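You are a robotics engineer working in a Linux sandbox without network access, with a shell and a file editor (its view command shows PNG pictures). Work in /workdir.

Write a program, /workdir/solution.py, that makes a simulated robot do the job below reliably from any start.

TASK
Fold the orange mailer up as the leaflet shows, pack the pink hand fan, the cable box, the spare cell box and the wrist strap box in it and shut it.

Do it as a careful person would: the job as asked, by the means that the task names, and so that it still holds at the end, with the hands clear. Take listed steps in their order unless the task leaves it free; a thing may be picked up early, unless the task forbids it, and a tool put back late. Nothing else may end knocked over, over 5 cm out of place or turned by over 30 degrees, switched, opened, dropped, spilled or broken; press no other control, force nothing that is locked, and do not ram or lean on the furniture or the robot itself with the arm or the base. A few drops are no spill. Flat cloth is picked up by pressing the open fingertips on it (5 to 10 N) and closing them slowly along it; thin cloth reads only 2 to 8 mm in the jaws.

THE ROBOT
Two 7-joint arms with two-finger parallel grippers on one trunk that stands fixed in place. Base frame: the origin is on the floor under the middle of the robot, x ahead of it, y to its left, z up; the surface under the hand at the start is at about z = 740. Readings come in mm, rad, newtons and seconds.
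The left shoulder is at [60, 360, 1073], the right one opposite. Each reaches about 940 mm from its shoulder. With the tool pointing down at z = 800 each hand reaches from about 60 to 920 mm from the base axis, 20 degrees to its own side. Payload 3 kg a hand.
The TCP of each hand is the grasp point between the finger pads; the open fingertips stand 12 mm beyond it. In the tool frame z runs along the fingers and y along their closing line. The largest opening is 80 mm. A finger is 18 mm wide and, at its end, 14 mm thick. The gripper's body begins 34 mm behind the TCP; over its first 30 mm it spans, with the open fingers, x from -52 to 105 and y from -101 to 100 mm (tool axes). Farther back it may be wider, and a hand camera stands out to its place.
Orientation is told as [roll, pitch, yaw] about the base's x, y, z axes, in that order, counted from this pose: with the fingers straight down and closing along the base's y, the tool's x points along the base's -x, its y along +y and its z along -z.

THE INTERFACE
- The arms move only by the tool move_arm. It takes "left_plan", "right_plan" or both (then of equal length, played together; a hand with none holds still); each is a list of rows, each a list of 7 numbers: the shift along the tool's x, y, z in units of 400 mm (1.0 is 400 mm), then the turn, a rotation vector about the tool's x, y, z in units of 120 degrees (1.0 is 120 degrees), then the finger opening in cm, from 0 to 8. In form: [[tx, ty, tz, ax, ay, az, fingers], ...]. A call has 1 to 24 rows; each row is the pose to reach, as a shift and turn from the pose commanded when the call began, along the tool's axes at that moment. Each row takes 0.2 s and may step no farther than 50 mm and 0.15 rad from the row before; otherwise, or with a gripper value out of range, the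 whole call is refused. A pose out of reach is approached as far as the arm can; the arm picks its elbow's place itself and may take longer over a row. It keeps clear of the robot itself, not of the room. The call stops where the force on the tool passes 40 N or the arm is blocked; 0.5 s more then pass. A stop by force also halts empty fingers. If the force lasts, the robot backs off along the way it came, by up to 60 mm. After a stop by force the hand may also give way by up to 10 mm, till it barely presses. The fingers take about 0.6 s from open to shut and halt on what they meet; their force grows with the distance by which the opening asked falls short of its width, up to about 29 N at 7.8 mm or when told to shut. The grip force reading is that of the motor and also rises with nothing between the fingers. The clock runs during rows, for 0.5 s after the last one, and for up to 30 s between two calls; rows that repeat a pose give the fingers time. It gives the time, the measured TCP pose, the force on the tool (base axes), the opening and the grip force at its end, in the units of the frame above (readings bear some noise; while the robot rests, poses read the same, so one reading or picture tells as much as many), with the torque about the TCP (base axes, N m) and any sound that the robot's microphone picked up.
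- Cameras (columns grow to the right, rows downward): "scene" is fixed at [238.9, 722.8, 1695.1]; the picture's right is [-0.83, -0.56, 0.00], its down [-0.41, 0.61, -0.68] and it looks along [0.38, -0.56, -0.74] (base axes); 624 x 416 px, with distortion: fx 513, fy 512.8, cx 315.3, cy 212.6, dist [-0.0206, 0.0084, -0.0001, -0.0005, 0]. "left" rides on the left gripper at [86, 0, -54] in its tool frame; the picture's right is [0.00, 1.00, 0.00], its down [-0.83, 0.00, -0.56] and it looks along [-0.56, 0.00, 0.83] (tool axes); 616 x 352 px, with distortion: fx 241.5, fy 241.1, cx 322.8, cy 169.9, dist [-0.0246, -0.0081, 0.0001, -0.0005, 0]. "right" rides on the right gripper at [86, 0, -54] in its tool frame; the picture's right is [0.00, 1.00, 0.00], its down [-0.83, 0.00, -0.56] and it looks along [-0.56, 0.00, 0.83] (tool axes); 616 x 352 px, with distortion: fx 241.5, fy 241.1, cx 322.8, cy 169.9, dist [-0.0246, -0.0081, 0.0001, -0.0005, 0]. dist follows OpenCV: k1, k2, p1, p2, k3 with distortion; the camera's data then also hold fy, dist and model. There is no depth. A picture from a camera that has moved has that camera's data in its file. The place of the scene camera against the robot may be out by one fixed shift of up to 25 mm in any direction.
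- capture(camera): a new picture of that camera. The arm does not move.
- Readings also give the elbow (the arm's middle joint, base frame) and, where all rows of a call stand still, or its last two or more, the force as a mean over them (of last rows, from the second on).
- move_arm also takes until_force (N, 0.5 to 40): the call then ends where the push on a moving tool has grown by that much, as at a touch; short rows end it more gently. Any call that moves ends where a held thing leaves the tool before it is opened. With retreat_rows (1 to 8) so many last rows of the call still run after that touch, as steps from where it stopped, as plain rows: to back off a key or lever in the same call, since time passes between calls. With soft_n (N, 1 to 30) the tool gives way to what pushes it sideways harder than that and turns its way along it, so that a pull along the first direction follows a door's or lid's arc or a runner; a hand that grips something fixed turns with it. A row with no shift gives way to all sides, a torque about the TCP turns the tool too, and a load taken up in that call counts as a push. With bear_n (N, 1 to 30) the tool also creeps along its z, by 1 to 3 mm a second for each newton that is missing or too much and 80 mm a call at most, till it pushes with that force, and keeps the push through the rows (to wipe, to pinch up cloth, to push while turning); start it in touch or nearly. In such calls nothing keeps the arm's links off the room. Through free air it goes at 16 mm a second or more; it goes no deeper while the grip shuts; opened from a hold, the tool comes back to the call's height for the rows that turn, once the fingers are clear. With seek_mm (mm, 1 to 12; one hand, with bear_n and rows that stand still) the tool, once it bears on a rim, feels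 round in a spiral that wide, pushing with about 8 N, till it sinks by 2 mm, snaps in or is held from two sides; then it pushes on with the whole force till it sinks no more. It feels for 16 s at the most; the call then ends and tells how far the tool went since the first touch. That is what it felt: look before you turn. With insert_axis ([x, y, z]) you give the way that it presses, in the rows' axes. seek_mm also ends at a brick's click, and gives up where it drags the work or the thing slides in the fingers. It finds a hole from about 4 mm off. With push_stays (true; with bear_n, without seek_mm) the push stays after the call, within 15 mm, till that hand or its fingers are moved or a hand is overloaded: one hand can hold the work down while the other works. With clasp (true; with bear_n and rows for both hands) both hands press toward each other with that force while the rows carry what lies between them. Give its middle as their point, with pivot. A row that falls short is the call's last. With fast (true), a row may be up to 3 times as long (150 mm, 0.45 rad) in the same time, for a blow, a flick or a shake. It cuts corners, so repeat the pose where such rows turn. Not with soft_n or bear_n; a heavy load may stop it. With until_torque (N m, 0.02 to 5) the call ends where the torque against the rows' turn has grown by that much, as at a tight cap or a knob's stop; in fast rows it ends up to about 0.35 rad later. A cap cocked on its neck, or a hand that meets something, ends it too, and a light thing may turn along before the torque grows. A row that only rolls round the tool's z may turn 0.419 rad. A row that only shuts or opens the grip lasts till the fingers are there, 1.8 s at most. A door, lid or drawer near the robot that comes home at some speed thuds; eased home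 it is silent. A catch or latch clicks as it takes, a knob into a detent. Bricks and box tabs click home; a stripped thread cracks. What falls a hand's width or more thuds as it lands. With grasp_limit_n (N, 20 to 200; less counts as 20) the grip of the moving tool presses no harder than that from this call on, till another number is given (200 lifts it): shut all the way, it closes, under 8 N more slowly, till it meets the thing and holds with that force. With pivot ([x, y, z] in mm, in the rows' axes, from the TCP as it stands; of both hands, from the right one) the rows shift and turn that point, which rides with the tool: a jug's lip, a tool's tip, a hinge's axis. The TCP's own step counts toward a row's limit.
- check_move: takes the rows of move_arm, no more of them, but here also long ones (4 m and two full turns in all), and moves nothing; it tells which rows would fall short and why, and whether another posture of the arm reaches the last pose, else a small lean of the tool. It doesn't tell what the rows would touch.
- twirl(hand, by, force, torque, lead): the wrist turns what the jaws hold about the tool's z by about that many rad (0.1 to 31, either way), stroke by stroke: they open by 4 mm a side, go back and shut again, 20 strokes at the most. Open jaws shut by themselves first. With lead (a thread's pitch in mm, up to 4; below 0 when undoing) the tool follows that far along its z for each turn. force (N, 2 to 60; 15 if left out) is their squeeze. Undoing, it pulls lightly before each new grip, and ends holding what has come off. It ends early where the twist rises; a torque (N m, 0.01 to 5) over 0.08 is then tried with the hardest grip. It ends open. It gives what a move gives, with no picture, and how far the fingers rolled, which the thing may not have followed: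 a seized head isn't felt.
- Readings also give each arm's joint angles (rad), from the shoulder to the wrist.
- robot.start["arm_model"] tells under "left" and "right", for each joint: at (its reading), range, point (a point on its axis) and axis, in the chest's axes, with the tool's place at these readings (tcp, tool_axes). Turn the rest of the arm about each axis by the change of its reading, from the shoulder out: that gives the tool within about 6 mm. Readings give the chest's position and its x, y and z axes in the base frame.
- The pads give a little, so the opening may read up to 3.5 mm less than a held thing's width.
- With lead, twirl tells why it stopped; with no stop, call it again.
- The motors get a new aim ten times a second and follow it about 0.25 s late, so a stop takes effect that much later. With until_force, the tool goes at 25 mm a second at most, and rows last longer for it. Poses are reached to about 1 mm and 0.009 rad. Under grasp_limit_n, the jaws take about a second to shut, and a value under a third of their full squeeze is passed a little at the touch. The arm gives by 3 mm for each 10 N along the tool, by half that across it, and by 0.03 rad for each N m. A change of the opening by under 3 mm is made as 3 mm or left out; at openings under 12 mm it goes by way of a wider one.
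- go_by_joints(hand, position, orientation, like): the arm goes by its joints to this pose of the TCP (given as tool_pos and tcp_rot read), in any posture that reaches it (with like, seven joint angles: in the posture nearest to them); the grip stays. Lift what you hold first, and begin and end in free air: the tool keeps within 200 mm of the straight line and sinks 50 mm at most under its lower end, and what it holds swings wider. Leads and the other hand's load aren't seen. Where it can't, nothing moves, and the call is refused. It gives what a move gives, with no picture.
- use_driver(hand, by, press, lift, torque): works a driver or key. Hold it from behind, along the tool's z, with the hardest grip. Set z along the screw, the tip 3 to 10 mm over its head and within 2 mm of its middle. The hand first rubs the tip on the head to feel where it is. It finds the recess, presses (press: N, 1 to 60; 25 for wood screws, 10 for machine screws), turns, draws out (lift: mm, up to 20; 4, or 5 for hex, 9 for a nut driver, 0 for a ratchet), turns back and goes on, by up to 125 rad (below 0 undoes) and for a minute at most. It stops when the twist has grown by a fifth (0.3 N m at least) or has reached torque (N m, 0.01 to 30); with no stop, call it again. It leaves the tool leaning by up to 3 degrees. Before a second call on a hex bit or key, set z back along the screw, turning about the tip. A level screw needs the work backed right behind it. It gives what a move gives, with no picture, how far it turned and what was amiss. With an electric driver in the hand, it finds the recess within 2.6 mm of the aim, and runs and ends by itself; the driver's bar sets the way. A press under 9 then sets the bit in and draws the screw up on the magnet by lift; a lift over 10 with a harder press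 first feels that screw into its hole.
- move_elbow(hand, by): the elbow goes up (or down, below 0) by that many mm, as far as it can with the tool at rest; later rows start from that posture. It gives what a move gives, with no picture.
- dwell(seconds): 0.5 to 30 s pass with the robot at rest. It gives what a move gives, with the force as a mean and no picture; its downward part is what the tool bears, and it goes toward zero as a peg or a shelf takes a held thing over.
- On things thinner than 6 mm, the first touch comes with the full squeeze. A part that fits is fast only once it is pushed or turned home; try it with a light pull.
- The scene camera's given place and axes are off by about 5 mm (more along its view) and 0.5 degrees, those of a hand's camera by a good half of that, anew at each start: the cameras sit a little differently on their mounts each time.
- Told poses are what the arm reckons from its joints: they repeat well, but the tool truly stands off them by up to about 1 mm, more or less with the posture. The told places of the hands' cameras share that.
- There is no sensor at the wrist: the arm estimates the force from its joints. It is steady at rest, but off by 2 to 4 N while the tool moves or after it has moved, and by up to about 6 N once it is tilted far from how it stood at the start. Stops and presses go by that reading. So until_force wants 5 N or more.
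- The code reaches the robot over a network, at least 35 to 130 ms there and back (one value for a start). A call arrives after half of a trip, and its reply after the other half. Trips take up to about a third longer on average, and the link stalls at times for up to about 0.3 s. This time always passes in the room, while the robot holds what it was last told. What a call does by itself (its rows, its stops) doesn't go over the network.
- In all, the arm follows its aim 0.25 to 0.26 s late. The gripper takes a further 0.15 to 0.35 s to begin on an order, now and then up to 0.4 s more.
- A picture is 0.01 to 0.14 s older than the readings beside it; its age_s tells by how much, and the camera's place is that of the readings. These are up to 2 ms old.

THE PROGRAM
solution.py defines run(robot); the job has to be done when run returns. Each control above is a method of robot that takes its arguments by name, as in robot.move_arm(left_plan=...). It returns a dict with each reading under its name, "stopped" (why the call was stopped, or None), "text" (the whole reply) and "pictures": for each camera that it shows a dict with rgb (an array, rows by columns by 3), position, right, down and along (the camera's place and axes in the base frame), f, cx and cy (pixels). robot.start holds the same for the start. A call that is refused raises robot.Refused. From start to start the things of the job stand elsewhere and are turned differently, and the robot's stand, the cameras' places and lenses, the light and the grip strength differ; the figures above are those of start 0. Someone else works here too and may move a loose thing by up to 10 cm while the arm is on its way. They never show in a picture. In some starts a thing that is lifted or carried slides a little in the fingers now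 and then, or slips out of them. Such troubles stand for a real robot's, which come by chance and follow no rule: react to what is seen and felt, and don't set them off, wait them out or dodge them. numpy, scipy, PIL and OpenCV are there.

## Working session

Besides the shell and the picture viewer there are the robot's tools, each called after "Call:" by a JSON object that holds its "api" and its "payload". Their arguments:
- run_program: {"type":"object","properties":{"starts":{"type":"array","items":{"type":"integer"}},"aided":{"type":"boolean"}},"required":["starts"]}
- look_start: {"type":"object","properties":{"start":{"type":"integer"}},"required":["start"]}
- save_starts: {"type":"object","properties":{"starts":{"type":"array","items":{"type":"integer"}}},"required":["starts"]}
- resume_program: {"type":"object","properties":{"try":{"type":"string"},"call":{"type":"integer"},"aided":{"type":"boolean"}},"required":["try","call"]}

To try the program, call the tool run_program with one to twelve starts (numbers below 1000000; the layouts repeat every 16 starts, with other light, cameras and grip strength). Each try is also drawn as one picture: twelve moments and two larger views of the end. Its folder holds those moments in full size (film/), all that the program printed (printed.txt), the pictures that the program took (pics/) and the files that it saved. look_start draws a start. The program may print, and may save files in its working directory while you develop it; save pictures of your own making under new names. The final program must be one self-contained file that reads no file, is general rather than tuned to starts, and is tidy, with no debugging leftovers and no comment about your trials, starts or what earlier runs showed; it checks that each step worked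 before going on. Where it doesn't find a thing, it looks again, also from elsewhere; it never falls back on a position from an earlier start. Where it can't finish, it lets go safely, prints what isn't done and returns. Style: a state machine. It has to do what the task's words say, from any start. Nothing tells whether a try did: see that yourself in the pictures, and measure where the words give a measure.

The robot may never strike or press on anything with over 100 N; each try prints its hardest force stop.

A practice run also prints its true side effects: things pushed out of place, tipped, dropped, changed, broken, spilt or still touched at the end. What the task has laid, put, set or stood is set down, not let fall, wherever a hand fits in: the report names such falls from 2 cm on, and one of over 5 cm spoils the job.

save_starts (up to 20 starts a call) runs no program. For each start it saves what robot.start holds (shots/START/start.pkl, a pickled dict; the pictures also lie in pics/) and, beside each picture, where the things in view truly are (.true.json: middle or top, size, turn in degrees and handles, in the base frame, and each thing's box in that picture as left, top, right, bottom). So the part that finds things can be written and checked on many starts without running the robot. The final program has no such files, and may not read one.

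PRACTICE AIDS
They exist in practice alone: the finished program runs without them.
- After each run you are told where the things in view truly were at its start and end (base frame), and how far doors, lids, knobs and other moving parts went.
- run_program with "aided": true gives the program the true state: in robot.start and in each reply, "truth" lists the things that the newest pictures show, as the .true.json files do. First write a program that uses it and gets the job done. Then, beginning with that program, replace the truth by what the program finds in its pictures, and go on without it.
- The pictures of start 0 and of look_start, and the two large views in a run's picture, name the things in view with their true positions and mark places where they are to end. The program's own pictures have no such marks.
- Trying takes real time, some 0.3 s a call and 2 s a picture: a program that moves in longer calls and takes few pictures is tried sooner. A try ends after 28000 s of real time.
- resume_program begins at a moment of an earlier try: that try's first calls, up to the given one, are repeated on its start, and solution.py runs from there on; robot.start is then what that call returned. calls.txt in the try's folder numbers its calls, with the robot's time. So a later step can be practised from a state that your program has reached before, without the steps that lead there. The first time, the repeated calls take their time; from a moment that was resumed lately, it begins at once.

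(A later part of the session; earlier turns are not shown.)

```bash
cd /workdir; cat dev/fold.py
```

```text
from functools import partial
from contextlib import suppress
from model import *
# ---------------------------------------------------------------- folding
# Poses are given in the mailer's frame, mirrored so that X points to the working hand.
# Card springs back by almost half, so each crease is bent well past square and held.

OUT, REAR = vec(1, 0, 0), vec(0, 1, 0)
WALL, RIM = 76.5, 78.2                       # heights of the front and the side walls
DOUBLE_WALL = 9.4


def leaning(toward, degrees):
    """A finger direction, tipped from straight down."""
    return toward * sind(degrees) - UP * cosd(degrees)


def upright(frame, p, camera=-REAR, gap=80):
    return frame.pose(p, -UP, camera, gap)


def pin_pose(frame, spot, toward, lean, gap):
    """Fingertips on the flat blank, the hand leaning away from the work."""
    return frame.pose((*spot, CARD + 9 * sind(lean)), leaning(toward, lean), -toward, gap)


class Rake:
    """Both fingers side by side, swinging a panel about its crease with their flanks."""

    GAP = 50

    def __init__(self, frame, crease, inward, length):
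        self.frame, self.crease, self.inward, self.length = frame, vec(*crease, 0), inward, length

    def pose(self, u, z, lean=0.0, skew=0.0, roll=0.0):
        """The leading edge of the tips lies u inside the crease and z over the table."""
        Q = turn(UP, skew) @ turn(self.inward, -roll) @ turn(np.cross(self.inward, UP), lean)
        ahead = Q @ self.inward
        return self.frame.pose(self.crease + self.inward * u + UP * z - 9 * ahead, Q @ -UP, -ahead, self.GAP)

    def at(self, angle, lean, depth, push):
        """The pose that holds the panel at this angle, the tips depth mm past its free edge."""
        out, inner = vec(-cosd(angle), sind(angle)), vec(sind(angle), cosd(angle))
        edge = vec(0, CARD / 2) + out * self.length - inner * CARD / 2
        slope = min(lean, 90 - angle)
        return self.pose(*(edge + depth * vec(sind(slope), -cosd(slope)) + push * vec(cosd(lean), sind(lean))), lean)

    def hover(self, z):
        return self.pose(-self.length - 10, z)

    def walk_under(self, arms, push, lean):
        """Get the fingertips lower than the cut edge of a flat panel: one finger lifts the
        edge a little by friction, the other steps in beside it. Returns the shift felt."""
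        hand, inward, u = self.frame.worker, self.frame.direction(self.inward), -self.length
        skew, roll = np.degrees(vec(4.0, 7.0) / (self.GAP + 28))
        arms.go(hand, self.pose(u - 10, 6, 0, skew), step=20)
        idle = arms.force(hand)
        arms.go(hand, [self.pose(u - 10, z, 0, skew) for z in (2, -2)], step=1.2)
        over_table = (arms.force(hand) - idle)[2] > 1.5
        z = floor = arms.pose(hand).p[2] - TABLE_Z - TIP + 0.4 if over_table else 1.4
        arms.go(hand, [self.pose(u - 10, z, 0, skew), self.pose(u - 1, z, 0, skew)], step=2.5)
        u -= 1
        for _ in range(7):
            lack = push + (arms.force(hand) - idle) @ inward
            z -= arms.pose(hand).p[2] - TABLE_Z - TIP - floor
            if lack < 1.0:
                break
            u += min(3.0, lack / 2.2)
            arms.go(hand, self.pose(u, z, 0, skew), step=1.5)
        else:
            raise StepFailed("the fingers found no edge to push on")
        felt = (arms.pose(hand).p - self.pose(-self.length - 1.3, 0).p) @ inward
        arms.go(hand, [self.pose(u, z + 3.5, 0, skew, roll), self.pose(u + 2, z + 3.5, 0, 0, roll),
                       self.pose(u + 0.5, z + 3.5, 0, -skew, roll), self.pose(u + 3, z + 7.5, 0.85 * lean, -skew),
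                       self.pose(u + 4, z + 7.5, lean)], step=2)
        if (idle - arms.force(hand)) @ inward < 0.4 * push:
            raise StepFailed("the edge slipped off the fingers")
        return inward * felt + UP * floor


class Flap:
    """An end panel of the flat blank: it is raked upright and then serves as a handle."""

    def __init__(self, name, crease, length, inset, overbend, seconds, enough):
        self.name, self.crease, self.length, self.inset = name, crease, length, inset
        self.overbend, self.seconds, self.enough = overbend, seconds, enough
        self.inward = -np.sign(crease) * REAR

    def rake(self, frame):
        return Rake(frame, (12, self.crease), self.inward, self.length)

    def raked(self, frame, angle, slack=0.0):
        return self.rake(frame).at(angle, np.interp(angle, [10, 40, 95, 148], [8, 16, 19, 30]),
                                   np.interp(angle, [10, 45, 80], [5, 6, 13]), np.interp(angle, [10, 30], [5, 3]) - slack)

    def pinned(self, frame):
        return pin_pose(frame, (-12, self.crease + self.inward[1] * self.inset), -self.inward, 21, 80)

    def handle(self, frame, camera, angle=93, gap=0):
        rising = UP * sind(angle) - self.inward * cosd(angle)
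        return frame.pose(vec(25, self.crease, CARD / 2) + (self.length - 41) * rising, -rising, camera * OUT, gap)

    def fold(self, scene, frame, retry):
        """The helper pins the blank down, at a slightly different spot on each retry."""
        arms, worker, helper = scene.arms, frame.worker, frame.helper
        rake, angle = self.rake(frame), scene.mailer[self.name]
        pin = self.pinned(frame).moved(retry % 3 * frame.direction(8 * OUT - 4 * self.inward))
        start = rake.hover(0) if angle < 10 else self.raked(frame, angle, slack=20)
        arms.together({helper: [pin.at_height(130), pin.at_height(45)], worker: [start.at_height(130), start.moved(40 * UP)]})
        scene.confirm(worker)
        arms.press(helper, pin, 11)
        if angle < 10:
            felt = rake.walk_under(arms, push=12, lean=8)
        else:
            felt = np.zeros(3)
            arms.go(worker, start, step=10)
        angles = [a for a in (*sweep(10, 45, 4), *sweep(45, self.overbend, 7)) if a > angle]
        arms.go(worker, [self.raked(frame, a).moved(felt) for a in angles], step=10)
        arms.wait(self.seconds)
        arms.go(worker, [self.raked(frame, a).moved(felt) for a in sweep(self.overbend, 52, 9)])
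        arms.rise(130)


FLAPS = (Flap("front", crease=-69, length=75.6, inset=115, overbend=148, seconds=12, enough=76),
         Flap("tuck", crease=278.7, length=68.6, inset=87, overbend=122, seconds=3, enough=52))


def slide(scene, flap, camera, frames):
    """Draw the mailer over the table by a raised flap."""
    arms, hand = scene.arms, frames[0].worker
    grip = flap.handle(frames[0], camera, max(scene.mailer[flap.name], 82), 70)
    if scene.mailer["back"] > 35:
        arms.go(hand, grip.moved(frames[0].direction((240, -20, 0))).at_height(170))
    arms.go(hand, [grip.at_height(170), grip.at_height(105)])
    scene.confirm(hand, play=18)
    arms.go(hand, grip, step=10)
    arms.jaws(hand, 0)
    if not 1.5 < arms.gap(hand) < 6:
        raise StepFailed("the flap is not in the jaws")
    arms.go(hand, [flap.handle(frame, camera) for frame in frames], step=12, swing=0.06)
    scene.mailer.update(x=frames[-1].x, y=frames[-1].y, yaw=frames[-1].yaw)
    arms.release(hand, 70)
    arms.go(hand, arms.aim[hand].at_height(170), step=25)


def tuck_grip(frame, angle, tuck, gap=0):
    """The hold on the tuck with back wall and lid at one angle; tuck counts from the table."""
    rising = vec(0, cosd(tuck), sind(tuck))
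    return frame.pose(vec(-15, 69 + 209.4 * cosd(angle), CARD / 2 + 209.4 * sind(angle)) + 27 * rising, -rising, OUT, gap)


def fold_back_wall(scene, frame):
    """Lift back wall and lid by the tuck, then push them over from behind."""
    arms, worker, helper = scene.arms, frame.worker, frame.helper

    def behind(radius, angle, gap, lean):
        spot = vec(45, 69, CARD / 2) + turn(OUT, angle) @ vec(0, radius, -CARD / 2)
        return frame.pose(spot, leaning(-REAR, lean), OUT, gap, across=14 + gap / 2)

    def at_root(angle):
        return behind(66, angle, 80, np.interp(angle, [125, 150], [16, 8]))

    pin = pin_pose(frame, (-181, 0), OUT, 26, 60)
    arms.go(helper, [pin.moved(frame.direction((-70, 0, 90))), pin.at_height(40)])
    scene.confirm(worker)
    arms.press(helper, pin, 9)
    angle = scene.mailer["back"]
    if angle < 35:
        grip = tuck_grip(frame, angle, 97, 80)
        arms.go(worker, grip.moved(75 * UP))
        arms.go(worker, grip, step=10)
        arms.jaws(worker, 0)
        if not 1.5 < arms.gap(worker) < 6:
            raise StepFailed("the tuck is not in the jaws")
        arms.go(worker, [tuck_grip(frame, a, np.interp(a, [0, 60, 128], [97, 120, 86])) for a in sweep(angle, 128, 5)])
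        arms.wait(3)
        arms.go(worker, [tuck_grip(frame, a, np.interp(a, [68, 100, 128], [70, 98, 86])) for a in sweep(128, 68, 5)])
        arms.release(worker, 50)
        scene.mailer.update(back=62, tuck=2)
        angle = 62
        arms.go(worker, upright(frame, (0, 203, 263), OUT, 50))
    arms.go(worker, [behind(305, angle - 4.5, 0, 0), behind(270, angle - 7, 0, 0)])
    arms.go(worker, [behind(np.interp(a, [60, 110], [258, 250]), a, np.interp(a, [70, 120], [0, 80]),
                            np.interp(a, [60, 125], [0, 16])) for a in sweep(angle - 7, 125, 6)])
    arms.go(worker, [behind(r, 125, 80, 16) for r in sweep(250, 66, 20)] + [at_root(a) for a in sweep(125, 150, 3)])
    arms.wait(12)
    arms.go(worker, [at_root(a) for a in sweep(150, 125, 5)] + [behind(r, 125, 80, 16) for r in sweep(66, 250, 25)]
            + [behind(250, a, 80, np.interp(a, [90, 125], [0, 16])) for a in sweep(125, 78, 6)])
    arms.together({worker: [arms.aim[worker].moved(60 * UP), upright(frame, (250, 60, 300), OUT)],
                   helper: [pin.moved(frame.direction((-20, 0, 30))), pin.moved(frame.direction((-90, 0, 110)))]})


def clamp_pose(frame, lift, gap):
    """The helper's hold on the front wall: in the jaws, its top edge under the palm."""
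    return frame.pose((-84.5, -69, WALL - 43 + lift), leaning(OUT, 7), -OUT, gap)


def take_clamp(scene, frame):
    arms, helper = scene.arms, frame.helper
    arms.go(helper, [upright(frame, (-240, -75, 170), -OUT, 50), clamp_pose(frame, 70, 50)])
    scene.confirm(frame.worker)
    arms.go(helper, clamp_pose(frame, 12, 50), step=12)
    arms.swing_elbow(helper, -26)
    arms.jaws(helper, 14)
    arms.go(helper, clamp_pose(frame, 1, 14), step=3)
    arms.jaws(helper, 0)
    if not 1.5 < arms.gap(helper) < 6:
        raise StepFailed("the front wall is not in the jaws")
    arms.bear_down(helper, clamp_pose(frame, 0, 0), 9)


def drop_clamp(arms, frame):
    arms.jaws(frame.helper, 30)
    arms.go(frame.helper, clamp_pose(frame, 6, 30))
    arms.release(frame.helper)
    arms.swing_elbow(frame.helper, 60)
    arms.go(frame.helper, [clamp_pose(frame, 70, 30), upright(frame, (-240, -75, 170), -OUT, 30)])


def ear_pose(frame, end, angle, slack=0.0):
    """The inner face of one finger on an ear; end is 1 for the back ear and -1 for the front."""
    def along(a):
        return vec(cosd(a), -end * sind(a), 0)

    heading = np.clip(angle, -18 if end > 0 else 35, 90)
    roll = np.interp(angle, [0, 20, 45, 80, 120], [27, 22, 16, 15, 13] if end > 0 else [0, 0, 0, 0, 10])
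    gap = np.interp(angle, [0, 40, 90], [80, 80, 18] if end > 0 else [48, 36, 18])
    radius = np.interp(angle, [0, 35, 90, 125], [47 if end > 0 else 54, 47, 46, 53])
    Q = turn(OUT, np.interp(angle, [0, 30], [0, 7]) * (end > 0)) @ turn(REAR, roll)
    spot = vec(110, end * 71, 42) + radius * along(angle) + (CARD / 2 + slack) * along(angle - 90) + 9 * along(heading)
    return frame.pose(spot - gap / 2 * Q @ along(heading - 90), Q @ -UP, Q @ along(heading) * end, gap)


def fold_ears(scene, frame):
    """Turn the two ears of one side in, the back one first."""
    arms, worker = scene.arms, frame.worker
    take_clamp(scene, frame)
    for end, angle, slack, approach in ((1, -18, 16, [(40, 0, 60), (40, 0, 0)]), (-1, 0, 26, [(0, 0, 45)])):
        start = ear_pose(frame, end, angle, slack)
        arms.go(worker, [start.moved(frame.direction(shift)) for shift in approach] + [start], step=25)
        arms.go(worker, [ear_pose(frame, end, a) for a in sweep(angle - 5, 146, 8)], step=13)
        arms.wait(8)
        arms.go(worker, [ear_pose(frame, end, a) for a in sweep(146, 72, 10)] + [ear_pose(frame, end, 72).moved(45 * UP)])
    arms.go(worker, upright(frame, (240, -60, 130), gap=30))
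    drop_clamp(arms, frame)


def side_pose(frame, x, z, gap, roll=0.0, pitch=5.0):
    """The jaws across a side wall, with the inner corner of the outer fingertip at x, z."""
    Q = turn(OUT, pitch) @ turn(REAR, roll)
    return frame.pose(vec(x, 0, z) - Q @ OUT * gap / 2, Q @ -UP, Q @ -REAR, gap)


def latch_side(arms, frame):
    """Pinch the rolled wall upright and press it down with the palm. Tells whether its tabs clicked."""
    worker, clicks = frame.worker, arms.clicks
    pinch = side_pose(frame, 114.7, 36.5, DOUBLE_WALL)

    def press(gap):
        """Rocking lets the pinched wall slide between the pads."""
        arms.jaws(worker, gap)
        arms.bear_down(worker, pinch.opened(gap).moved(frame.direction(OUT)), 11)
        arms.go(worker, [arms.aim[worker].turned(REAR, a) for a in (2.5, -2.5, 2.5, -2.5, 0)], swing=0.03)

    # The box jerks as the wall snaps in, so the helper gives it play.
    loose = clamp_pose(frame, 7, 6.5).moved(frame.direction(1.5 * REAR))
    arms.go(frame.helper, clamp_pose(frame, 1, 0), step=3)
    arms.jaws(frame.helper, loose.gap)
    for gap in (8.5, 7.5, 9.2, 8, 9.2, 7, 8.5, 9.4):
        with suppress(StepFailed):           # the wall is still in the jaws, so the work can go on
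            arms.go(frame.helper, loose, step=4)
            for _ in range(3):
                arms.go(worker, [pinch.opened(4)] * 5, step=2)
                if arms.gap(worker) < DOUBLE_WALL + 0.3:
                    break
                arms.jaws(worker, arms.gap(worker) + 5)
            press(gap)
            if arms.clicks > clicks:         # the tabs click on entering their slots; this seats them
                press(DOUBLE_WALL)
        if arms.clicks > clicks:
            return True
    return False


def fold_side(scene, frame):
    """Raise a side wall, roll it over the ears and press its tabs home. Tells whether they clicked."""
    arms, worker = scene.arms, frame.worker
    rake, hand = Rake(frame, (113.2, 0), -OUT, 155), partial(side_pose, frame)

    def raked(angle):
        return rake.at(angle, np.interp(angle, [4, 15, 40], [10, 25, 36]), np.interp(angle, [4, 20, 35], [5, 23, 28]), 4)

    def raising(angle):
        return hand(113.2 + 151 * cosd(angle) - np.interp(angle, [20, 80], [5, 2]), 151 * sind(angle) - 20.5,
                    np.interp(angle, [30, 70], [80, 45]), np.interp(angle, [20, 80], [14, 10]), np.interp(angle, [20, 80], [0, 5]))

    def on_inner_wall(bend, distance):
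        rim = vec(113.2 - 6.6 * sind(bend / 2), 76.7 + 6.6 * cosd(bend / 2))
        return rim + distance * vec(-sind(bend), cosd(bend)) + CARD / 2 * vec(cosd(bend), sind(bend))

    def astride(inner_x, z, outer_x, roll):
        gap = (outer_x - inner_x) / cosd(roll)
        return hand(outer_x, z - gap * sind(roll), gap, roll)

    def rolling(bend):
        distance = min(np.interp(bend, [80, 130], [52, 62]), 41 / max(sind(bend - 90), 0.1))
        return astride(*on_inner_wall(bend, distance), np.interp(bend, [78, 95, 110], [134, 130, 115.5]),
                       np.interp(bend, [100, 135], [10, 0]))

    take_clamp(scene, frame)
    creases = [(name, frame.side) for name in SIDE_WALL[:3]]

    def edge_height():
        return np.dot((75.2, 6.6, 73.7), sind(np.cumsum([scene.mailer[name] for name in creases])))

    curl = scene.mailer[creases[1]] + scene.mailer[creases[2]]
    if edge_height() < 42 and curl < 60:
        arms.go(worker, rake.hover(40))
        if edge_height() < 13:
            felt = rake.walk_under(arms, push=6, lean=10)
        else:
            felt = np.zeros(3)
            arms.go(worker, rake.pose(-165, 5, 10), step=6)
        arms.go(worker, [raked(a).moved(felt) for a in (*sweep(4, 24, 2.5), *sweep(24, 58, 5))])
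        arms.wait(2)
        arms.go(worker, [raked(a).moved(felt) for a in sweep(58, 15, 8)] + [rake.pose(-175, 40), rake.pose(-175, 100)])
        scene.glance(worker, dict(zip(creases, (19, 6, 7))))
        if edge_height() < 42:
            raise StepFailed("the side wall has not risen")
    if curl < 60:
        arms.go(worker, [hand(285, 100, 80, 14, 0), hand(285, 35, 80, 14, 0)])
        arms.go(worker, [raising(a) for a in sweep(20, 95, 5)])
        arms.go(worker, [hand(*on_inner_wall(bend, 44), 34, 10) for bend in sweep(15, 88, 7)])
        x, z = on_inner_wall(88, 44)
        arms.go(worker, hand(x, z, 0, 10))
        arms.go(worker, [astride(x + 3 + t * (54 - x), z + 16, x + 3 + t * (131 - x), 10) for t in np.linspace(0, 1, 7)])
        arms.go(worker, [rolling(bend) for bend in sweep(76, 112, 4)])
    else:
        arms.go(worker, [hand(215, 130, 80, 40), hand(200, 48, 80, 40)], step=25)
        arms.go(worker, [hand(114.7 + 64 * cosd(a), max(48, 64 * sind(a)), 80, 40) for a in sweep(30, 90, 6)], step=8)
    arms.go(worker, [rolling(bend) for bend in (*sweep(108, 136, 4), *sweep(136, 156, 2.5))], step=8)
    arms.go(worker, hand(115, 36, 18), step=3)
    latched = latch_side(arms, frame)
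    arms.go(worker, hand(114.7, 40, 7.5).opened(36), step=5)
    arms.release(worker, 36)
    arms.go(worker, [arms.aim[worker].moved(70 * UP), upright(frame, (280, -30, 150), gap=36)])
    drop_clamp(arms, frame)
    return latched


def fold_wing(scene, frame):
    """Poke a wing of the upright lid forward while the helper's palm holds the box down."""
    arms, worker, helper = scene.arms, frame.worker, frame.helper

    def poking(angle, slack=0.0):
        x = 102.3 + 48 * cosd(angle) + CARD / 2 * sind(angle)
        y = 69 - 48 * sind(angle) + CARD / 2 * cosd(angle) + slack + np.interp(angle, [80, 100], [14, 0])
        gap = max(0, 73 - y)
        return frame.pose((x, y + gap / 2, 157), leaning(-OUT, 78), -UP, gap)

    out, aside = frame.direction(OUT), upright(frame, (280, 0, 170), OUT, 0)
    way = [upright(frame, p) for p in ((-290, -50, 130), (-2, -87, WALL + 29), (-2, -84, WALL - 31))]
    arms.together({helper: way[:2], worker: [aside, poking(0, 18).moved(50 * out)]})
    scene.confirm(helper)
    arms.together({helper: way[2], worker: poking(0, 18)}, step=15)
    arms.press(helper, upright(frame, (-2, -81, WALL - 46)), 10)
    arms.go(worker, [poking(a) for a in sweep(-5, 146, 6)])
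    arms.wait(10)
    arms.go(worker, [poking(a) for a in sweep(146, 100, 10)] + [poking(100).moved(100 * out)])
    arms.together({worker: aside, helper: way[1::-1]})


def ray(slope):
    """The direction of a lid that rises at this slope from its hinge."""
    return vec(0, -cosd(slope), sind(slope))


def ridge(slope, x=-25):
    """A point on the crease between lid and tuck."""
    return vec(x, 69, WALL) + 134.7 * ray(slope)


def hold_box(scene, frame):
    """Lay the helper's fingertips on a side wall, just outside the lid's swing. Returns the way back."""
    arms, helper = scene.arms, frame.helper
    hold = frame.pose((-109.5 - scene.hold_trim, -5, RIM + 9), leaning(OUT, 82), UP, 80)
    way = [upright(frame, (-300, -20, 200)), upright(frame, (-280, 0, 170), OUT), hold.moved(frame.direction((-60, 0, 40)))]
    arms.go(helper, way)
    scene.confirm(frame.worker)
    arms.go(helper, [hold.moved(frame.direction((-20, 0, 15))), hold.moved(12 * UP)], step=15)
    arms.press(helper, hold, 10)
    return way[::-1]


def reopen_lid(scene, frame):
    """Lift a lid whose tuck has missed the box, with a finger under the tuck."""
    arms, worker = scene.arms, frame.worker

    def under_tuck(slope, x=76):
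        return frame.pose(ridge(slope, x) + 5 * ray(slope) + 46 * ray(slope - 90), leaning(-OUT, 78), UP, 0)

    way_back, slope = hold_box(scene, frame), max(90 - scene.mailer["lid"], 25)
    way = [upright(frame, (300, -20, 200), gap=0), upright(frame, (280, 0, 200), -OUT, 0)]
    arms.go(worker, [*way, under_tuck(slope, 150)])
    arms.go(worker, under_tuck(slope), step=10)
    arms.go(worker, [under_tuck(a) for a in sweep(slope, 112, 4)])
    arms.wait(6)
    arms.go(worker, [under_tuck(a) for a in sweep(112, 60, 6)] + [under_tuck(60, 170)], step=20)
    arms.together({worker: way[::-1], frame.helper: way_back})


def shut_lid(scene, frame):
    """Crease the tuck, lower the lid, steer the tuck in behind the front wall and press the lid home."""
    arms, worker, helper = scene.arms, frame.worker, frame.helper

    def fork(tuck, gap, radius=27):
        return frame.pose(ridge(slope) + radius * ray(slope - tuck), -ray(slope - tuck), OUT, gap)

    def lowering(slope):
        spot = ridge(slope) - np.interp(slope, [30, 80], [21, 12]) * ray(slope) + CARD / 2 * ray(slope + 90)
        return frame.pose(spot, leaning(-REAR, np.interp(slope, [30, 80], [30, 8])), OUT, 0, across=14)

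    def astride(slope, tuck, gap=None):
        """One fingertip on the lid and the other on the tuck."""
        on_lid = ridge(slope) - 35 * ray(slope) + CARD / 2 * ray(slope + 90)
        span = ridge(slope) + 44 * ray(slope - tuck) + CARD / 2 * ray(slope - tuck + 90) - on_lid
        gap = gap or np.linalg.norm(span)
        return frame.pose(on_lid, np.cross(OUT, span), OUT, gap, across=-gap / 2)

    def check_hold():
        if not arms.still_presses(helper):
            scene.hold_trim = max(scene.hold_trim - 2, -4)
            raise StepFailed("the box is no longer held")

    slope, tuck = 90 - scene.mailer["lid"], scene.mailer["tuck"]
    way_back = hold_box(scene, frame)
    if slope > 80 and tuck < 35:
        arms.go(worker, [upright(frame, (260, 60, 315), OUT), fork(tuck, 80, 95)])
        arms.go(worker, fork(tuck, 80), step=15)
        arms.jaws(worker, 5)
        arms.go(worker, [fork(a, 5) for a in sweep(tuck, 100, 5)])
        arms.wait(8)
        arms.go(worker, [fork(a, 5) for a in sweep(100, 58, 7)])
        arms.jaws(worker, 30)
        arms.go(worker, [fork(58, 30, 90), fork(20, 30, 90)])
    arms.go(worker, [lowering(slope + 10).moved(40 * UP), lowering(slope + 10)])
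    check_hold()
    try:
        arms.go(worker, [lowering(a) for a in sweep(slope + 10, 30, 4)], until_force=20)
    except StepFailed:                       # a wing has come down on the helper's fingers
        scene.hold_trim = min(scene.hold_trim + 2, 4)
        raise
    arms.jaws(worker, 78)
    check_hold()
    arms.go(worker, [astride(30, 0, 78), astride(35, 40)], step=12)
    arms.go(worker, [astride(35, a) for a in sweep(40, 112, 4.5)])
    check_hold()
    arms.go(worker, [astride(a, 112) for a in sweep(35, 25, 1.5)])
    arms.go(worker, [astride(24, a) for a in sweep(112, 50, 8)])
    arms.go(worker, [astride(a, 2 * a, 70) for a in sweep(24, 1, 1.5)])
    arms.go(worker, arms.aim[worker].moved(-9 * UP), step=1.5)
    arms.wait(12)
    arms.go(worker, arms.aim[worker].moved(30 * UP), step=5)
    arms.together({worker: arms.aim[worker].moved(80 * UP), helper: way_back})
```

```bash
cd /workdir; cat dev/scene.py dev/pack.py
```

```text
from itertools import cycle
from sight import *
from fold import *


class Scene:
    """What the robot knows of the table, and the looks that keep it true."""

    def __init__(self, arms):
        self.arms = arms
        self.mounts, self.gains = {hand: np.zeros(6) for hand in HANDS}, {}
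        self.middle = Frame(500, 0, -90)
        self.viewpoints = cycle([(0, 0), (110, 0), (50, 70), (170, 40)])
        self.mailer = self.ground = self.doubted = None
        self.goods, self.packed, self.latched = {}, {}, set()
        self.hold_trim = 0                   # how much farther out than it looks the held wall was felt to be

    def view(self, hand):
        view = View(self.arms.robot.capture(camera=hand)["pictures"][hand], self.arms.pose(hand), self.mounts[hand])
        if hand not in self.gains:
            self.gains[hand] = view.white_balance()
        view.rgb *= self.gains[hand]
        return view

    def both_sides(self, spot, fingers, camera):
        return {frame.worker: frame.pose(spot, fingers, camera, 80) for frame in map(self.middle.on, SIDES)}

    def flanking(self, y):
        """High on either side of the mailer, the cameras on it."""
        return self.both_sides((300, y, 260), leaning(-OUT, 15), OUT)

    def rest(self):
        with suppress(OutOfReach):
            self.arms.together(self.flanking(20))
        for hand, pose in self.flanking(20).items():
            self.arms.unwind(hand, pose)

    def views_from(self, poses):
        self.arms.together({hand: [pose, pose] for hand, pose in poses.items()})
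        self.arms.true_aims()
        return [self.view(hand) for hand in poses]

    def wide_views(self):
        """Pictures of the whole table, taken from other places each time."""
        x, y = next(self.viewpoints)
        return (self.views_from(self.both_sides((230 + x, y - 100, 330), -UP, -REAR)) + self.views_from(self.flanking(20))
                + self.views_from(self.both_sides((250 + x, y + 60, 330), -UP, REAR)))

    def survey(self):
        """Find the flat blank, true the cameras on it, and find the goods and the free table."""
        views = self.wide_views()
        blank = Mailer(dict.fromkeys(PANELS, 0.0), colour="orange", x=self.middle.x + 40, y=self.middle.y, yaw=0)
        blank = fit(views, search_place(views, blank, 294, 180))
        blank = fit(views, blank, mounts=list(self.mounts.values()), searches=(6, 4, 3, 3))
        if agreement(views, blank) < 0.9:
            raise StepFailed("no flat mailer is in sight")
        self.find_goods(views)
        self.ground = Ground(views[:2] + views[4:], [blank, *self.goods.values()])
        self.goods = {name: good for name, good in self.goods.items() if self.on_table(good.frame().origin)}
        self.mailer = blank

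    def on_table(self, point):
        return self.ground.bears(point) if self.ground else 200 < point[0] < 920 and abs(point[1]) < 700

    def on_bare_table(self, point):
        return self.on_table(point) and not (self.ground and self.ground.is_covered(point))

    def missing(self):
        return [name for name in GOODS if name not in self.goods and name not in self.packed]

    def find_goods(self, views):
        for name in self.missing():
            found = find_good(views, GOODS[name], self.on_bare_table) or find_good(views, GOODS[name], self.on_table)
            if found:
                self.goods[name] = found

    def follow(self, hand, name):
        """Look at one of the goods from close by. Returns how far it is from where it was thought to be."""
        views, before = [self.view(hand)], self.goods.pop(name)
        there = before.frame().origin
        nearby = find_good(views, GOODS[name], lambda p: self.on_bare_table(p) and np.linalg.norm(p - there) < 170, whole=False)
        found = max(fit(views, before, searches=(8, 5, 3, 3)), nearby or before, key=lambda good: agreement(views, good, 10))
        if agreement(views, found, 10) < 0.5:
            raise StepFailed(f"the {name} is no longer there")
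        self.goods[name] = found
        return np.linalg.norm(found.frame().origin - there)

    def track(self, expected):
        """Look at the mailer from rest; expected holds the likely angles of the creases just worked on."""
        self.middle = Frame(np.clip(self.mailer["x"], 470, 580), np.clip(self.mailer["y"], -110, 60), -90)
        views = self.views_from(self.flanking(-90)) if self.mailer.but(expected)["back"] > 35 else []
        self.rest()
        views = [view.ignore(self.packed.values()) for view in views + self.views_from(self.flanking(20))]
        self.mailer = locate_mailer(views, self.mailer, expected)
        self.latched = {side for side in self.latched if self.mailer["outer", side] > 78}
        self.mailer.update({(name, side): 90 for name in SIDE_WALL for side in self.latched})

    def glance(self, hand, expected):
        """Measure some creases of the mailer while it is held fast."""
        seen = refit_mailer([self.view(hand)], self.mailer.but(expected), expected)
        self.mailer.update({name: seen[name] for name in expected})

    def confirm(self, hand, play=9):
        """Make sure, just before touching it, that the mailer is still where it was.
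        A doubt that the wider look has just cleared up is not raised again."""
        views, there = [self.view(hand).ignore(self.packed.values())], self.mailer.frame().origin
        cleared, self.doubted = self.doubted is not None and np.linalg.norm(there - self.doubted) < 5, None
        shift = np.linalg.norm(fit(views, self.mailer).frame().origin - there)
        if not cleared and (shift > play or agreement(views, self.mailer, 30) < 0.75):
            self.doubted = there
            raise StepFailed("the mailer has been moved")
from plan import *
# ---------------------------------------------------------------- packing
# The gripper is as wide as the box, so it leans to bring its fingertips down to the floor.

SLOTS = {"spare cell box": (-66, -21, 21.5), "cable box": (-13, -24, 11), "wrist strap box": (47, -29, -16)}


def take(scene, name, packing):
    """Grip one of the goods, looking at it on the way down. Returns the hand, the grip and its pose."""
    arms, lift, looks = scene.arms, 90, 0
    while True:
        hand, grip, pose = Planner(scene).grip(name)
        if not grip or packing and not grip.packs:
            raise StepFailed(f"the hand can't get at the {name}")
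        if not lift:
            break
        if looks == 0:
            arms.go(hand, pose.at_height(200))
        if lift > 50:
            arms.go(hand, arms.aim[hand].at_height(pose.p[2] - TABLE_Z + lift))
        arms.go(hand, [pose.moved(lift * UP)] * 3, step=25)
        looks += 1
        if looks > 7:
            raise StepFailed(f"the {name} does not keep its place")
        lift = 90 if scene.follow(hand, name) > 8 else 36 if lift > 50 else 0
    arms.go(hand, pose.moved(32 * UP))
    arms.go(hand, pose, until_force=8)
    arms.jaws(hand, grip.squeeze)
    if not arms.holds(hand) or abs(arms.gap(hand) - grip.width) > 4:
        raise StepFailed(f"the {name} is not in the jaws")
    arms.trails[hand] = [arms.aim[hand]]
    return hand, grip, arms.aim[hand]


def let_go(arms, hand, grip):
    arms.trails.clear()
    arms.jaws(hand, grip.width + 6)
    arms.go(hand, arms.aim[hand].moved(-24 * arms.aim[hand].R[:, 2]), step=6)
    arms.go(hand, arms.aim[hand].at_height(135), step=20)


def park(scene, name, claims):
    """Set one of the goods down where it is out of the way."""
    arms = scene.arms
    hand, grip, pose = take(scene, name, packing=False)
    place, there = Planner(scene).parking(name, hand, pose, claims)
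    del scene.goods[name]
    arms.go(hand, [pose.moved(40 * UP), there.moved(40 * UP), there.moved(12 * UP)], step=18)
    arms.go(hand, there.moved(UP), step=3)
    let_go(arms, hand, grip)
    scene.goods[name] = place


def carry_to(arms, hand, frame, pose):
    """Take the load round the upright lid and in over a side wall."""
    lifted = arms.aim[hand].at_height(pose.p[2] - TABLE_Z)
    way = [upright(frame, (330 * MIRROR[hand], y, pose.p[2] - TABLE_Z - 7), frame.axes.T @ pose.R[:, 0], pose.gap)
           for y in (frame.local(lifted.p)[1], -50)]
    arms.go(hand, [lifted, *way, pose], step=25)


def pack_fan(scene, name):
    arms = scene.arms
    hand, grip, _ = take(scene, name, packing=True)
    frame = scene.mailer.frame(-MIRROR[hand])
    del scene.goods[name]

    def over_box(y, z, gap=0):
        Q = turn(OUT, 12) @ turn(REAR, 8)
        return frame.pose((-15, y, z), Q @ -UP, Q @ -OUT, gap)

    carry_to(arms, hand, frame.on(1), over_box(-42, 135))
    arms.go(hand, [over_box(-23, 125), over_box(-22, 90)], step=10)
    arms.go(hand, over_box(-22, 48), step=4)
    arms.trails.clear()
    arms.jaws(hand, 26)
    arms.wait(0.5)
    arms.go(hand, over_box(-22, 70, 26), step=5)
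    arms.go(hand, [over_box(-30, 100, 26), over_box(-60, 130, 26)])
    return hand


def push_fan_back(scene, fan):
    """Slide the fan against the back wall, which leaves the front of the box to the cartons."""
    arms = scene.arms
    frame = scene.mailer.frame(1 if cosd(fan["yaw"] - scene.mailer["yaw"]) > 0 else -1)
    way = [upright(frame, p, gap=50) for p in ((290, -50, 150), (-15, -52, 120))]
    arms.go(frame.worker, way)
    arms.go(frame.worker, upright(frame, (-15, -52, 36), gap=50), step=9)
    arms.go(frame.worker, upright(frame, (-15, 12, 36), gap=50), step=6)
    arms.go(frame.worker, [upright(frame, p, gap=50) for p in ((-15, 0, 36), (-15, -10, 130))], step=20)
    return frame.worker


def pack_carton(scene, name):
    arms, frame = scene.arms, scene.mailer.frame()
    hand, grip, _ = take(scene, name, packing=True)
    x, y, roll = SLOTS[name]
    del scene.goods[name]

    def over_slot(z):
        return frame.pose((x, y, z), leaning(-OUT, roll), -REAR, grip.squeeze)

    floor = CARD + 1.5 + grip.tips[2] * cosd(roll) + grip.width / 2 * abs(sind(roll))
    carry_to(arms, hand, frame, over_slot(floor + 95))
    arms.go(hand, over_slot(floor + 25), step=12)
    arms.go(hand, over_slot(floor), step=4)
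    let_go(arms, hand, grip)
    return hand


def look_inside(scene, hand):
    """Take stock of the open box, from further places as long as something is missed."""
    frame = scene.mailer.frame(MIRROR[hand])
    scene.arms.go(hand, Pose(frame.point((0, -50, 150)), scene.arms.aim[hand].R, 80))
    scene.packed = {}
    for x in (15, -20, -55):
        views = scene.views_from({hand: upright(frame, (x, -50, 140), OUT)})
        for name in scene.missing():
            found = find_good(views, GOODS[name].but({"z": CARD}), lambda p: (np.abs(frame.local(p)[:2]) < (105, 68)).all(),
                              whole=False, least=0.33)
            if found:
                scene.packed[name] = found
        if not scene.missing():
            break
    scene.arms.go(hand, upright(frame, (270, -50, 200), OUT))
```

```bash
cd /workdir; cat dev/sight.py; cat dev/lay.py
```

```text
import cv2
from scipy import ndimage
from model import *
# ---------------------------------------------------------------- seeing

ANGLE_SPREAD = 20.0                          # how far a crease may be off its guess, degrees
TABLE_GREY = vec(0.95, 1.0, 1.015)


def hull(pixels):
    return cv2.convexHull(pixels.astype(np.float32), returnPoints=False).ravel()


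def sample(image, pixels, outside=0.0, order=1):
    return ndimage.map_coordinates(image, [pixels[..., 1], pixels[..., 0]], order=order, cval=outside)


class View:
    """An undistorted picture of a hand camera, with the hand's own parts masked."""

    def __init__(self, picture, tool, mount):
        self.focal, self.centre = vec(picture["f"], picture["fy"]), vec(picture["cx"], picture["cy"])
        lens = np.vstack([np.column_stack([np.diag(self.focal), self.centre]), UP])
        rgb = cv2.undistort(np.ascontiguousarray(picture["rgb"]), lens, np.array(picture["dist"]))
        self.rgb = cv2.GaussianBlur(rgb.astype(np.float32), (0, 0), 0.7)
        self.position = np.array(picture["position"], float)
        self.axes = np.column_stack([picture[name] for name in ("right", "down", "along")])
        self.mount, self.tints = mount, {}
        half = tool.gap / 2
        finger = vec((half - 5, 17), (half + 20, 17), (half + 36, -34), (half - 12, -34))
        parts = [slab(finger * (s, 1), -14, 14)[:, [2, 0, 1]] for s in SIDES]
        parts.append(slab(rectangle(-25, 25, -150, 150), -50, -30))
        self.seen = 1 - self.draw([part @ tool.R.T + tool.p for part in parts])

    def project(self, points):
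        local = ((points - self.position) @ self.axes - self.mount[:3]) @ cv2.Rodrigues(np.radians(self.mount[3:]))[0]
        return local[..., :2] / np.maximum(local[..., 2:], 10) * self.focal + self.centre

    def on_plane(self, pixel, height):
        ray = self.axes @ np.r_[(pixel - self.centre) / self.focal, 1]
        return self.position + ray * (TABLE_Z + height - self.position[2]) / min(ray[2], -1e-3)

    def draw(self, solids):
        image = np.zeros(self.rgb.shape[:2], np.float32)
        for pixels in map(self.project, solids):
            cv2.fillConvexPoly(image, np.round(pixels[hull(pixels)] * 8).astype(np.int32), 1.0, shift=3)
        return image

    def ignore(self, things):
        self.seen = self.seen * (1 - self.draw([solid for thing in things for solid in thing.solids()]))
        return self

    def centred(self, thing, spot):
        """The thing, shifted so that the middle of its outline is seen at the spot."""
        rows, columns = np.nonzero(self.draw(thing.solids()) * self.seen)
        if not len(rows):
            return thing
        return thing.moved(spot - self.on_plane(vec(columns.mean(), rows.mean()), spot[2] - TABLE_Z))

    def shows(self, thing):
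        return sample(self.seen, self.project(np.vstack(thing.solids()))).min() > 0.5

    def white_balance(self):
        """The channel gains that would take the camera's colour cast off the table."""
        x, y = np.mgrid[420:720:5, -450:450:5]
        pixels = self.project(np.dstack([x, y, np.full(x.shape, TABLE_Z)]))
        colours = np.dstack([sample(c, pixels) for c in cv2.split(self.rgb)])[sample(self.seen, pixels) > 0.9]
        greys = np.vstack([colours[colours.min(1) > 0.65 * colours.max(1)], TABLE_GREY])
        return np.clip(TABLE_GREY / np.median(greys / greys[:, 1:2], 0), 0.88, 1.12)

    def tint(self, colour):
        """About 1 where a pixel has that colour and 0 on the grey table."""
        if colour not in self.tints:
            r, g, b = cv2.split(self.rgb)
            if colour == "pale":
                least = self.rgb.min(2)
                value = (least / (cv2.medianBlur(least.astype(np.uint8), 151) + 1.0) - 1) / 0.8 * (b > 0.85 * g)
            elif colour == "white":          # print is filled in, and less brightness will do in the shade
                value = self.tint("pale") * (self.rgb.min(2) > 0.8 * self.rgb.max(2))
                value = cv2.morphologyEx(value, cv2.MORPH_CLOSE, np.ones((7, 7)))
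                value /= np.maximum(cv2.dilate(value, np.ones((5, 5))), 0.7)
            else:
                more, less, grey, full, gate = {"orange": (r, g, -0.03, 0.29, b < 0.97 * g),
                                                "pink": (r, g, -0.04, 0.18, b > 0.92 * g),
                                                "blue": (b, r, 0.05, 0.27, b > g),
                                                "green": (g, r, 0.03, 0.23, g > b)}[colour]
                value = ((more - less) / (more + less + 40) - grey) / (full - grey) * gate
            self.tints[colour] = np.clip(value, 0, 1).astype(np.float32)
        return self.tints[colour]

    def strength(self, colour):
        """Like tint, but print and gloss count as part of the goods."""
        return self.tint(colour) if colour in ("orange", "white") else np.maximum(self.tint(colour), self.tint("pale"))

    def overlap(self, thing, margin=5):
        """Pixels where the thing is expected and its colour is seen, and where either is."""
        expected = self.draw(thing.solids())
        found = (self.strength(thing["colour"]) > 0.5) * cv2.dilate(expected, np.ones((2 * margin + 1,) * 2))
        return vec((expected * found * self.seen).sum(), (np.maximum(expected, found) * self.seen).sum())

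    def match_outline(self, thing, search):
        """Pair points on the thing's expected outline with the edges of its colour nearby.
        Returns a function from the thing's corners to the weighted misses in pixels."""
        solids = thing.solids()
        corners = np.vstack(solids)
        ends, start = [], 0
        for pixels in map(self.project, solids):
            ring = hull(pixels)
            for i, j in zip(ring, np.roll(ring, -1)):
                count = min(int(np.linalg.norm(pixels[j] - pixels[i]) / 4), 40)
                ends += [(start + i, start + j, (k + 0.5) / count) for k in range(count)]
            start += len(pixels)
        i, j, t = np.array(ends).reshape(-1, 3).T
        i, j, t = i.astype(int), j.astype(int), t[:, None]
        along = self.project(corners[j]) - self.project(corners[i])
        outward = along[:, ::-1] * (1, -1) / np.linalg.norm(along, axis=1, keepdims=True)
        expected = self.project(corners[i] * (1 - t) + corners[j] * t)
        steps = np.arange(-search - 1, search + 2)
        lines = expected[:, None] + steps[:, None] * outward[:, None]
        level = sample(self.strength(thing["colour"]), lines) - 0.5
        falls = (level[:, :-1] > 0) & (level[:, 1:] <= 0)
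        offsets = np.where(falls, steps[:-1] + level[:, :-1] / np.maximum(-np.diff(level), 1e-6), np.inf)
        offset = offsets[np.arange(len(i)), np.abs(offsets).argmin(1)]
        use = (np.isfinite(offset) & (sample(self.seen, lines).min(1) > 0.9)
               & (sample(self.draw(solids), expected + 3 * outward) < 0.1))
        # Upright faces are often too dark to tell, so edges on the table count less.
        weight = np.where(np.minimum(corners[i, 2], corners[j, 2]) > TABLE_Z + 1, 1.0, 0.4)
        i, j, t, outward, weight = i[use], j[use], t[use], outward[use], weight[use]
        edge = expected[use] + offset[use, None] * outward
        return lambda c: weight * ((self.project(c[i] * (1 - t) + c[j] * t) - edge) * outward).sum(1)


def agreement(views, thing, margin=5):
    both, either = sum(view.overlap(thing, margin) for view in views)
    return both / max(either, 1)


def cover(views, thing):
    """The pixels of its colour that the thing would explain, less the others that it would hide."""
    return sum((view.draw(thing.solids()) * view.seen * np.sign(view.strength(thing["colour"]) - 0.5)).sum() for view in views)


def fit(views, thing, names=PLACE, mounts=(), searches=(12, 8, 5, 3, 3)):
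    """Refine the named figures of a thing, and the given camera mounts, from its outline."""
    spread = np.r_[np.full(len(names), ANGLE_SPREAD), np.tile([3, 3, 3, 0.4, 0.4, 0.4], len(mounts))]
    guess = np.r_[[thing[name] for name in names], np.zeros(6 * len(mounts))]

    def adopt(values):
        for mount, part in zip(mounts, values[len(names):].reshape(-1, 6)):
            mount[:] = part
        return thing.but(zip(names, values))

    def misses(values):
        corners = np.vstack(adopt(values).solids())
        return np.concatenate([match(corners) for match in matches])

    values = guess.copy()
    for search in searches:
        matches = [view.match_outline(adopt(values), search) for view in views]
        miss = misses(values)
        slope = np.column_stack([misses(values + step) - miss for step in 0.01 * np.eye(len(values))]) / 0.01
        change = np.zeros(len(values))
        for _ in range(4):
            weighted = slope.T / (1 + ((miss + slope @ change) / (search / 4)) ** 2)
            change = np.linalg.solve(weighted @ slope + np.diag(spread ** -2),
                                     (guess - values) / spread ** 2 - weighted @ miss)
        values += change
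    return adopt(values)


def search_place(views, mailer, radius, spin):
    """The place near the mailer's last one at which most of it falls on orange pixels."""
    points = np.array([0.85 * c + 0.15 * corners.mean(0) for corners in mailer.shape() for c in corners[len(corners) // 2:]])
    steps = np.arange(-radius, radius + 1, 14.0)
    shifts = np.stack(np.meshgrid(steps, steps, [0.0]), -1).reshape(-1, 1, 3)
    images = [cv2.blur(view.strength("orange") - 0.5, (7, 7)) * view.seen for view in views]
    found = []
    for yaw in mailer["yaw"] + np.arange(-spin, spin + 1, 5.0):
        placed = mailer.but({"yaw": yaw}).frame().point(points) + shifts
        score = sum(sample(image, view.project(placed), order=0).sum(1) for view, image in zip(views, images))
        dx, dy, _ = shifts[score.argmax(), 0]
        found.append(mailer.but(zip(PLACE, (mailer["x"] + dx, mailer["y"] + dy, yaw))))
    return max(found, key=lambda candidate: agreement(views, candidate, 30))


def find_good(views, good, plausible, whole=True, least=0.65):
    """The best match for one of the goods, in any posture, at a plausible spot; else None."""
    found = []
    size = np.ptp(np.vstack(good.postures()[0].shape()), axis=0)
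    for view in views:
        blobs = (view.tint(good["colour"]) * view.seen > 0.5).astype(np.uint8)
        blobs = cv2.morphologyEx(blobs, cv2.MORPH_OPEN, np.ones((3, 3)))
        _, _, stats, middles = cv2.connectedComponentsWithStats(cv2.morphologyEx(blobs, cv2.MORPH_CLOSE, np.ones((5, 5))))
        for area, middle in zip(stats[1:, cv2.CC_STAT_AREA], middles[1:]):
            spot = view.on_plane(middle, size[2] / 2)
            scale = view.focal[0] / ((spot - view.position) @ view.axes[:, 2])
            if not (0.2 < area / (size[0] * size[1] * scale ** 2) < 3.5 and plausible(spot)):
                continue
            for rank, posture in enumerate(good.postures()):
                turned = [view.centred(posture.but(zip(PLACE, (*spot[:2], yaw))), spot) for yaw in range(0, good.period, 20)]
                best = fit([view], max(turned, key=lambda t: view.overlap(t, 0)[0]), searches=(int(25 * scale) + 3, 6, 3))
                best = fit(views, best, searches=(4, 3))
                scores = sorted((agreement([v], best, round(8 * scale)) for v in views if v.shows(best) or not whole),
                                reverse=True)
                if scores and scores[0] > least and plausible(best.frame().origin):
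                    found.append((sum(scores[:2]) * (0.96 if rank else 1) * (1 if view.shows(best) else 0.85), best))
    return max(found, key=lambda pair: pair[0], default=(0, None))[1]


class Ground:
    """A map of the table: its front edge and the distance to the nearest foreign thing."""

    CELL, CORNER, SHAPE = 5.0, vec(150, -750), (200, 300)

    def __init__(self, views, things):
        cells = np.stack(np.indices(self.SHAPE), -1) * self.CELL + self.CORNER
        points = np.dstack([cells, np.full(self.SHAPE, TABLE_Z)])
        middle = np.abs(cells - (570, -50)).max(2, where=[True, False], initial=0) < 150
        bare, other = np.zeros((2, *self.SHAPE), bool)
        for view in views:
            hidden = cv2.dilate(view.draw([solid for thing in things for solid in thing.solids()]), np.ones((9, 9)))
            pixels = view.project(points)
            seen = sample(view.seen * (1 - hidden), pixels) > 0.9
            r, g, b = (np.log(sample(cv2.blur(c, (3, 3)), pixels) + 5) for c in cv2.split(view.rgb))
            shade = np.dstack([r - g, b - g, g])
            off = shade - np.median(shade[seen & middle & (np.abs(cells[..., 1]) < 480)], 0)
            grey = np.linalg.norm(off / (0.1, 0.07, 0.55), axis=2) < 1
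            bare |= seen & grey
            other |= seen & ~grey
        bare = ndimage.binary_opening(bare, iterations=2)
        parts, _ = ndimage.label(bare)
        bare = np.isin(parts, parts[middle & bare])
        first = bare.argmax(0)
        sighted = bare.any(0) & other[first - 2, np.arange(self.SHAPE[1])]
        self.edge = self.CORNER[0] + self.CELL * np.median(first[sighted])
        past_edge = cells[..., 0] > self.edge + 20
        self.span = cells[0, (bare & past_edge & (cells[..., 0] < self.edge + 400)).sum(0) > 8, 1][[0, -1]]
        on_table = past_edge & (cells[..., 1] > self.span[0] + 15) & (cells[..., 1] < self.span[1] - 15)
        taken = ndimage.binary_opening(other & ~bare & on_table, iterations=2)
        self.covered = ndimage.binary_closing(taken, iterations=3)
        taken = np.maximum.accumulate(taken, 0)          # what is behind a thing is not known
        rim = cells[taken & ~ndimage.binary_erosion(taken, border_value=1)][::2]
        self.obstacles = np.column_stack([rim, np.full(len(rim), TABLE_Z + 150)])
        self.distance = ndimage.distance_transform_edt(~taken) * self.CELL

    def bears(self, point):
        return self.edge - 10 < point[0] < 920 and self.span[0] - 10 < point[1] < self.span[1] + 10

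    def look_up(self, grid, points):
        return sample(grid, ((np.atleast_2d(points)[:, :2] - self.CORNER) / self.CELL)[:, ::-1], order=0)

    def is_covered(self, point):
        return self.look_up(self.covered, point)[0]

    def is_free(self, points, room):
        """Whether all points lie on the table with that much room around them."""
        x, y, _ = points.T
        return (x.min() > self.edge + room and self.span[0] + room / 2 < y.min() and y.max() < self.span[1] - room / 2
                and self.look_up(self.distance, points).min() > room)


def refit_mailer(views, mailer, loose):
    """The mailer's place and crease angles; the loose creases may be off by any amount."""
    mailer = fit(views, mailer, searches=(12, 8))
    for name in loose:
        likely = mailer[name]
        mailer = max((mailer.but({name: angle}) for angle in (likely, *range(1, 122, 12))),
                     key=lambda m: cover(views, m) * (1 - abs(m[name] - likely) / 20000))
    mailer = fit(views, mailer, (*PLACE, *(name for name in PANELS if mailer[name])), searches=(8, 5, 3, 3))
    return mailer.but({"lid": max(mailer["lid"], -5)})


def locate_mailer(views, mailer, expected):
    """The mailer after a piece of work; expected holds the angles that the work should have left."""
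    fits = [refit_mailer(views, mailer.but(expected), expected)]
    if agreement(views, fits[0], 30) < 0.93:
        bent = [name for name in PANELS if mailer[name] or name in expected]
        guesses = mailer, search_place(views, mailer, 126, 40), search_place(views, mailer.but(expected), 126, 40)
        fits += [refit_mailer(views, guess, bent) for guess in guesses]
    return max(fits, key=lambda candidate: cover(views, candidate) * (1 if candidate is fits[0] else 0.99))
from util import *
ims=[]
for i in range(16):
    s=start(i); p=s['pictures']['scene']
    im=ortho(p,(0,0,740),(0,-1,0),(1,0,0),(-750,750),(0,1200),res=4)
    for x in range(0,1201,200): cv2.line(im,(0,(1200-x)//4),(6,(1200-x)//4),(0,255,255),1)
    cv2.circle(im,(750//4,(1200-500)//4),3,(0,255,0),-1)
    m=truth(i)['orange mailer']
    cv2.putText(im,f"{i} {m['centre'][:2]} {m['yaw']}",(10,15),0,0.45,(0,255,255),1)
    ims.append(im)
cv2.imwrite('/workdir/v/a.png',np.vstack([np.hstack(ims[k*4:k*4+4]) for k in range(4)]))
```

```bash
cd /workdir; cmp solution.py dev/old/solution_082.py && echo same; mkdir -p dev/old/m082 && cp dev/{motion,model,sight,fold,scene,plan,pack,job}.py dev/old/m082/; nproc; cd dev; python lay.py; ls ../runs | tail -12
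```

```text
same
2
081_start135
081_start2003
081_start3004
081_start4005
082_start133
082_start2003
082_start5001
082_start6004
082_start7005
082_start98
083_start7005
084_start7005
```

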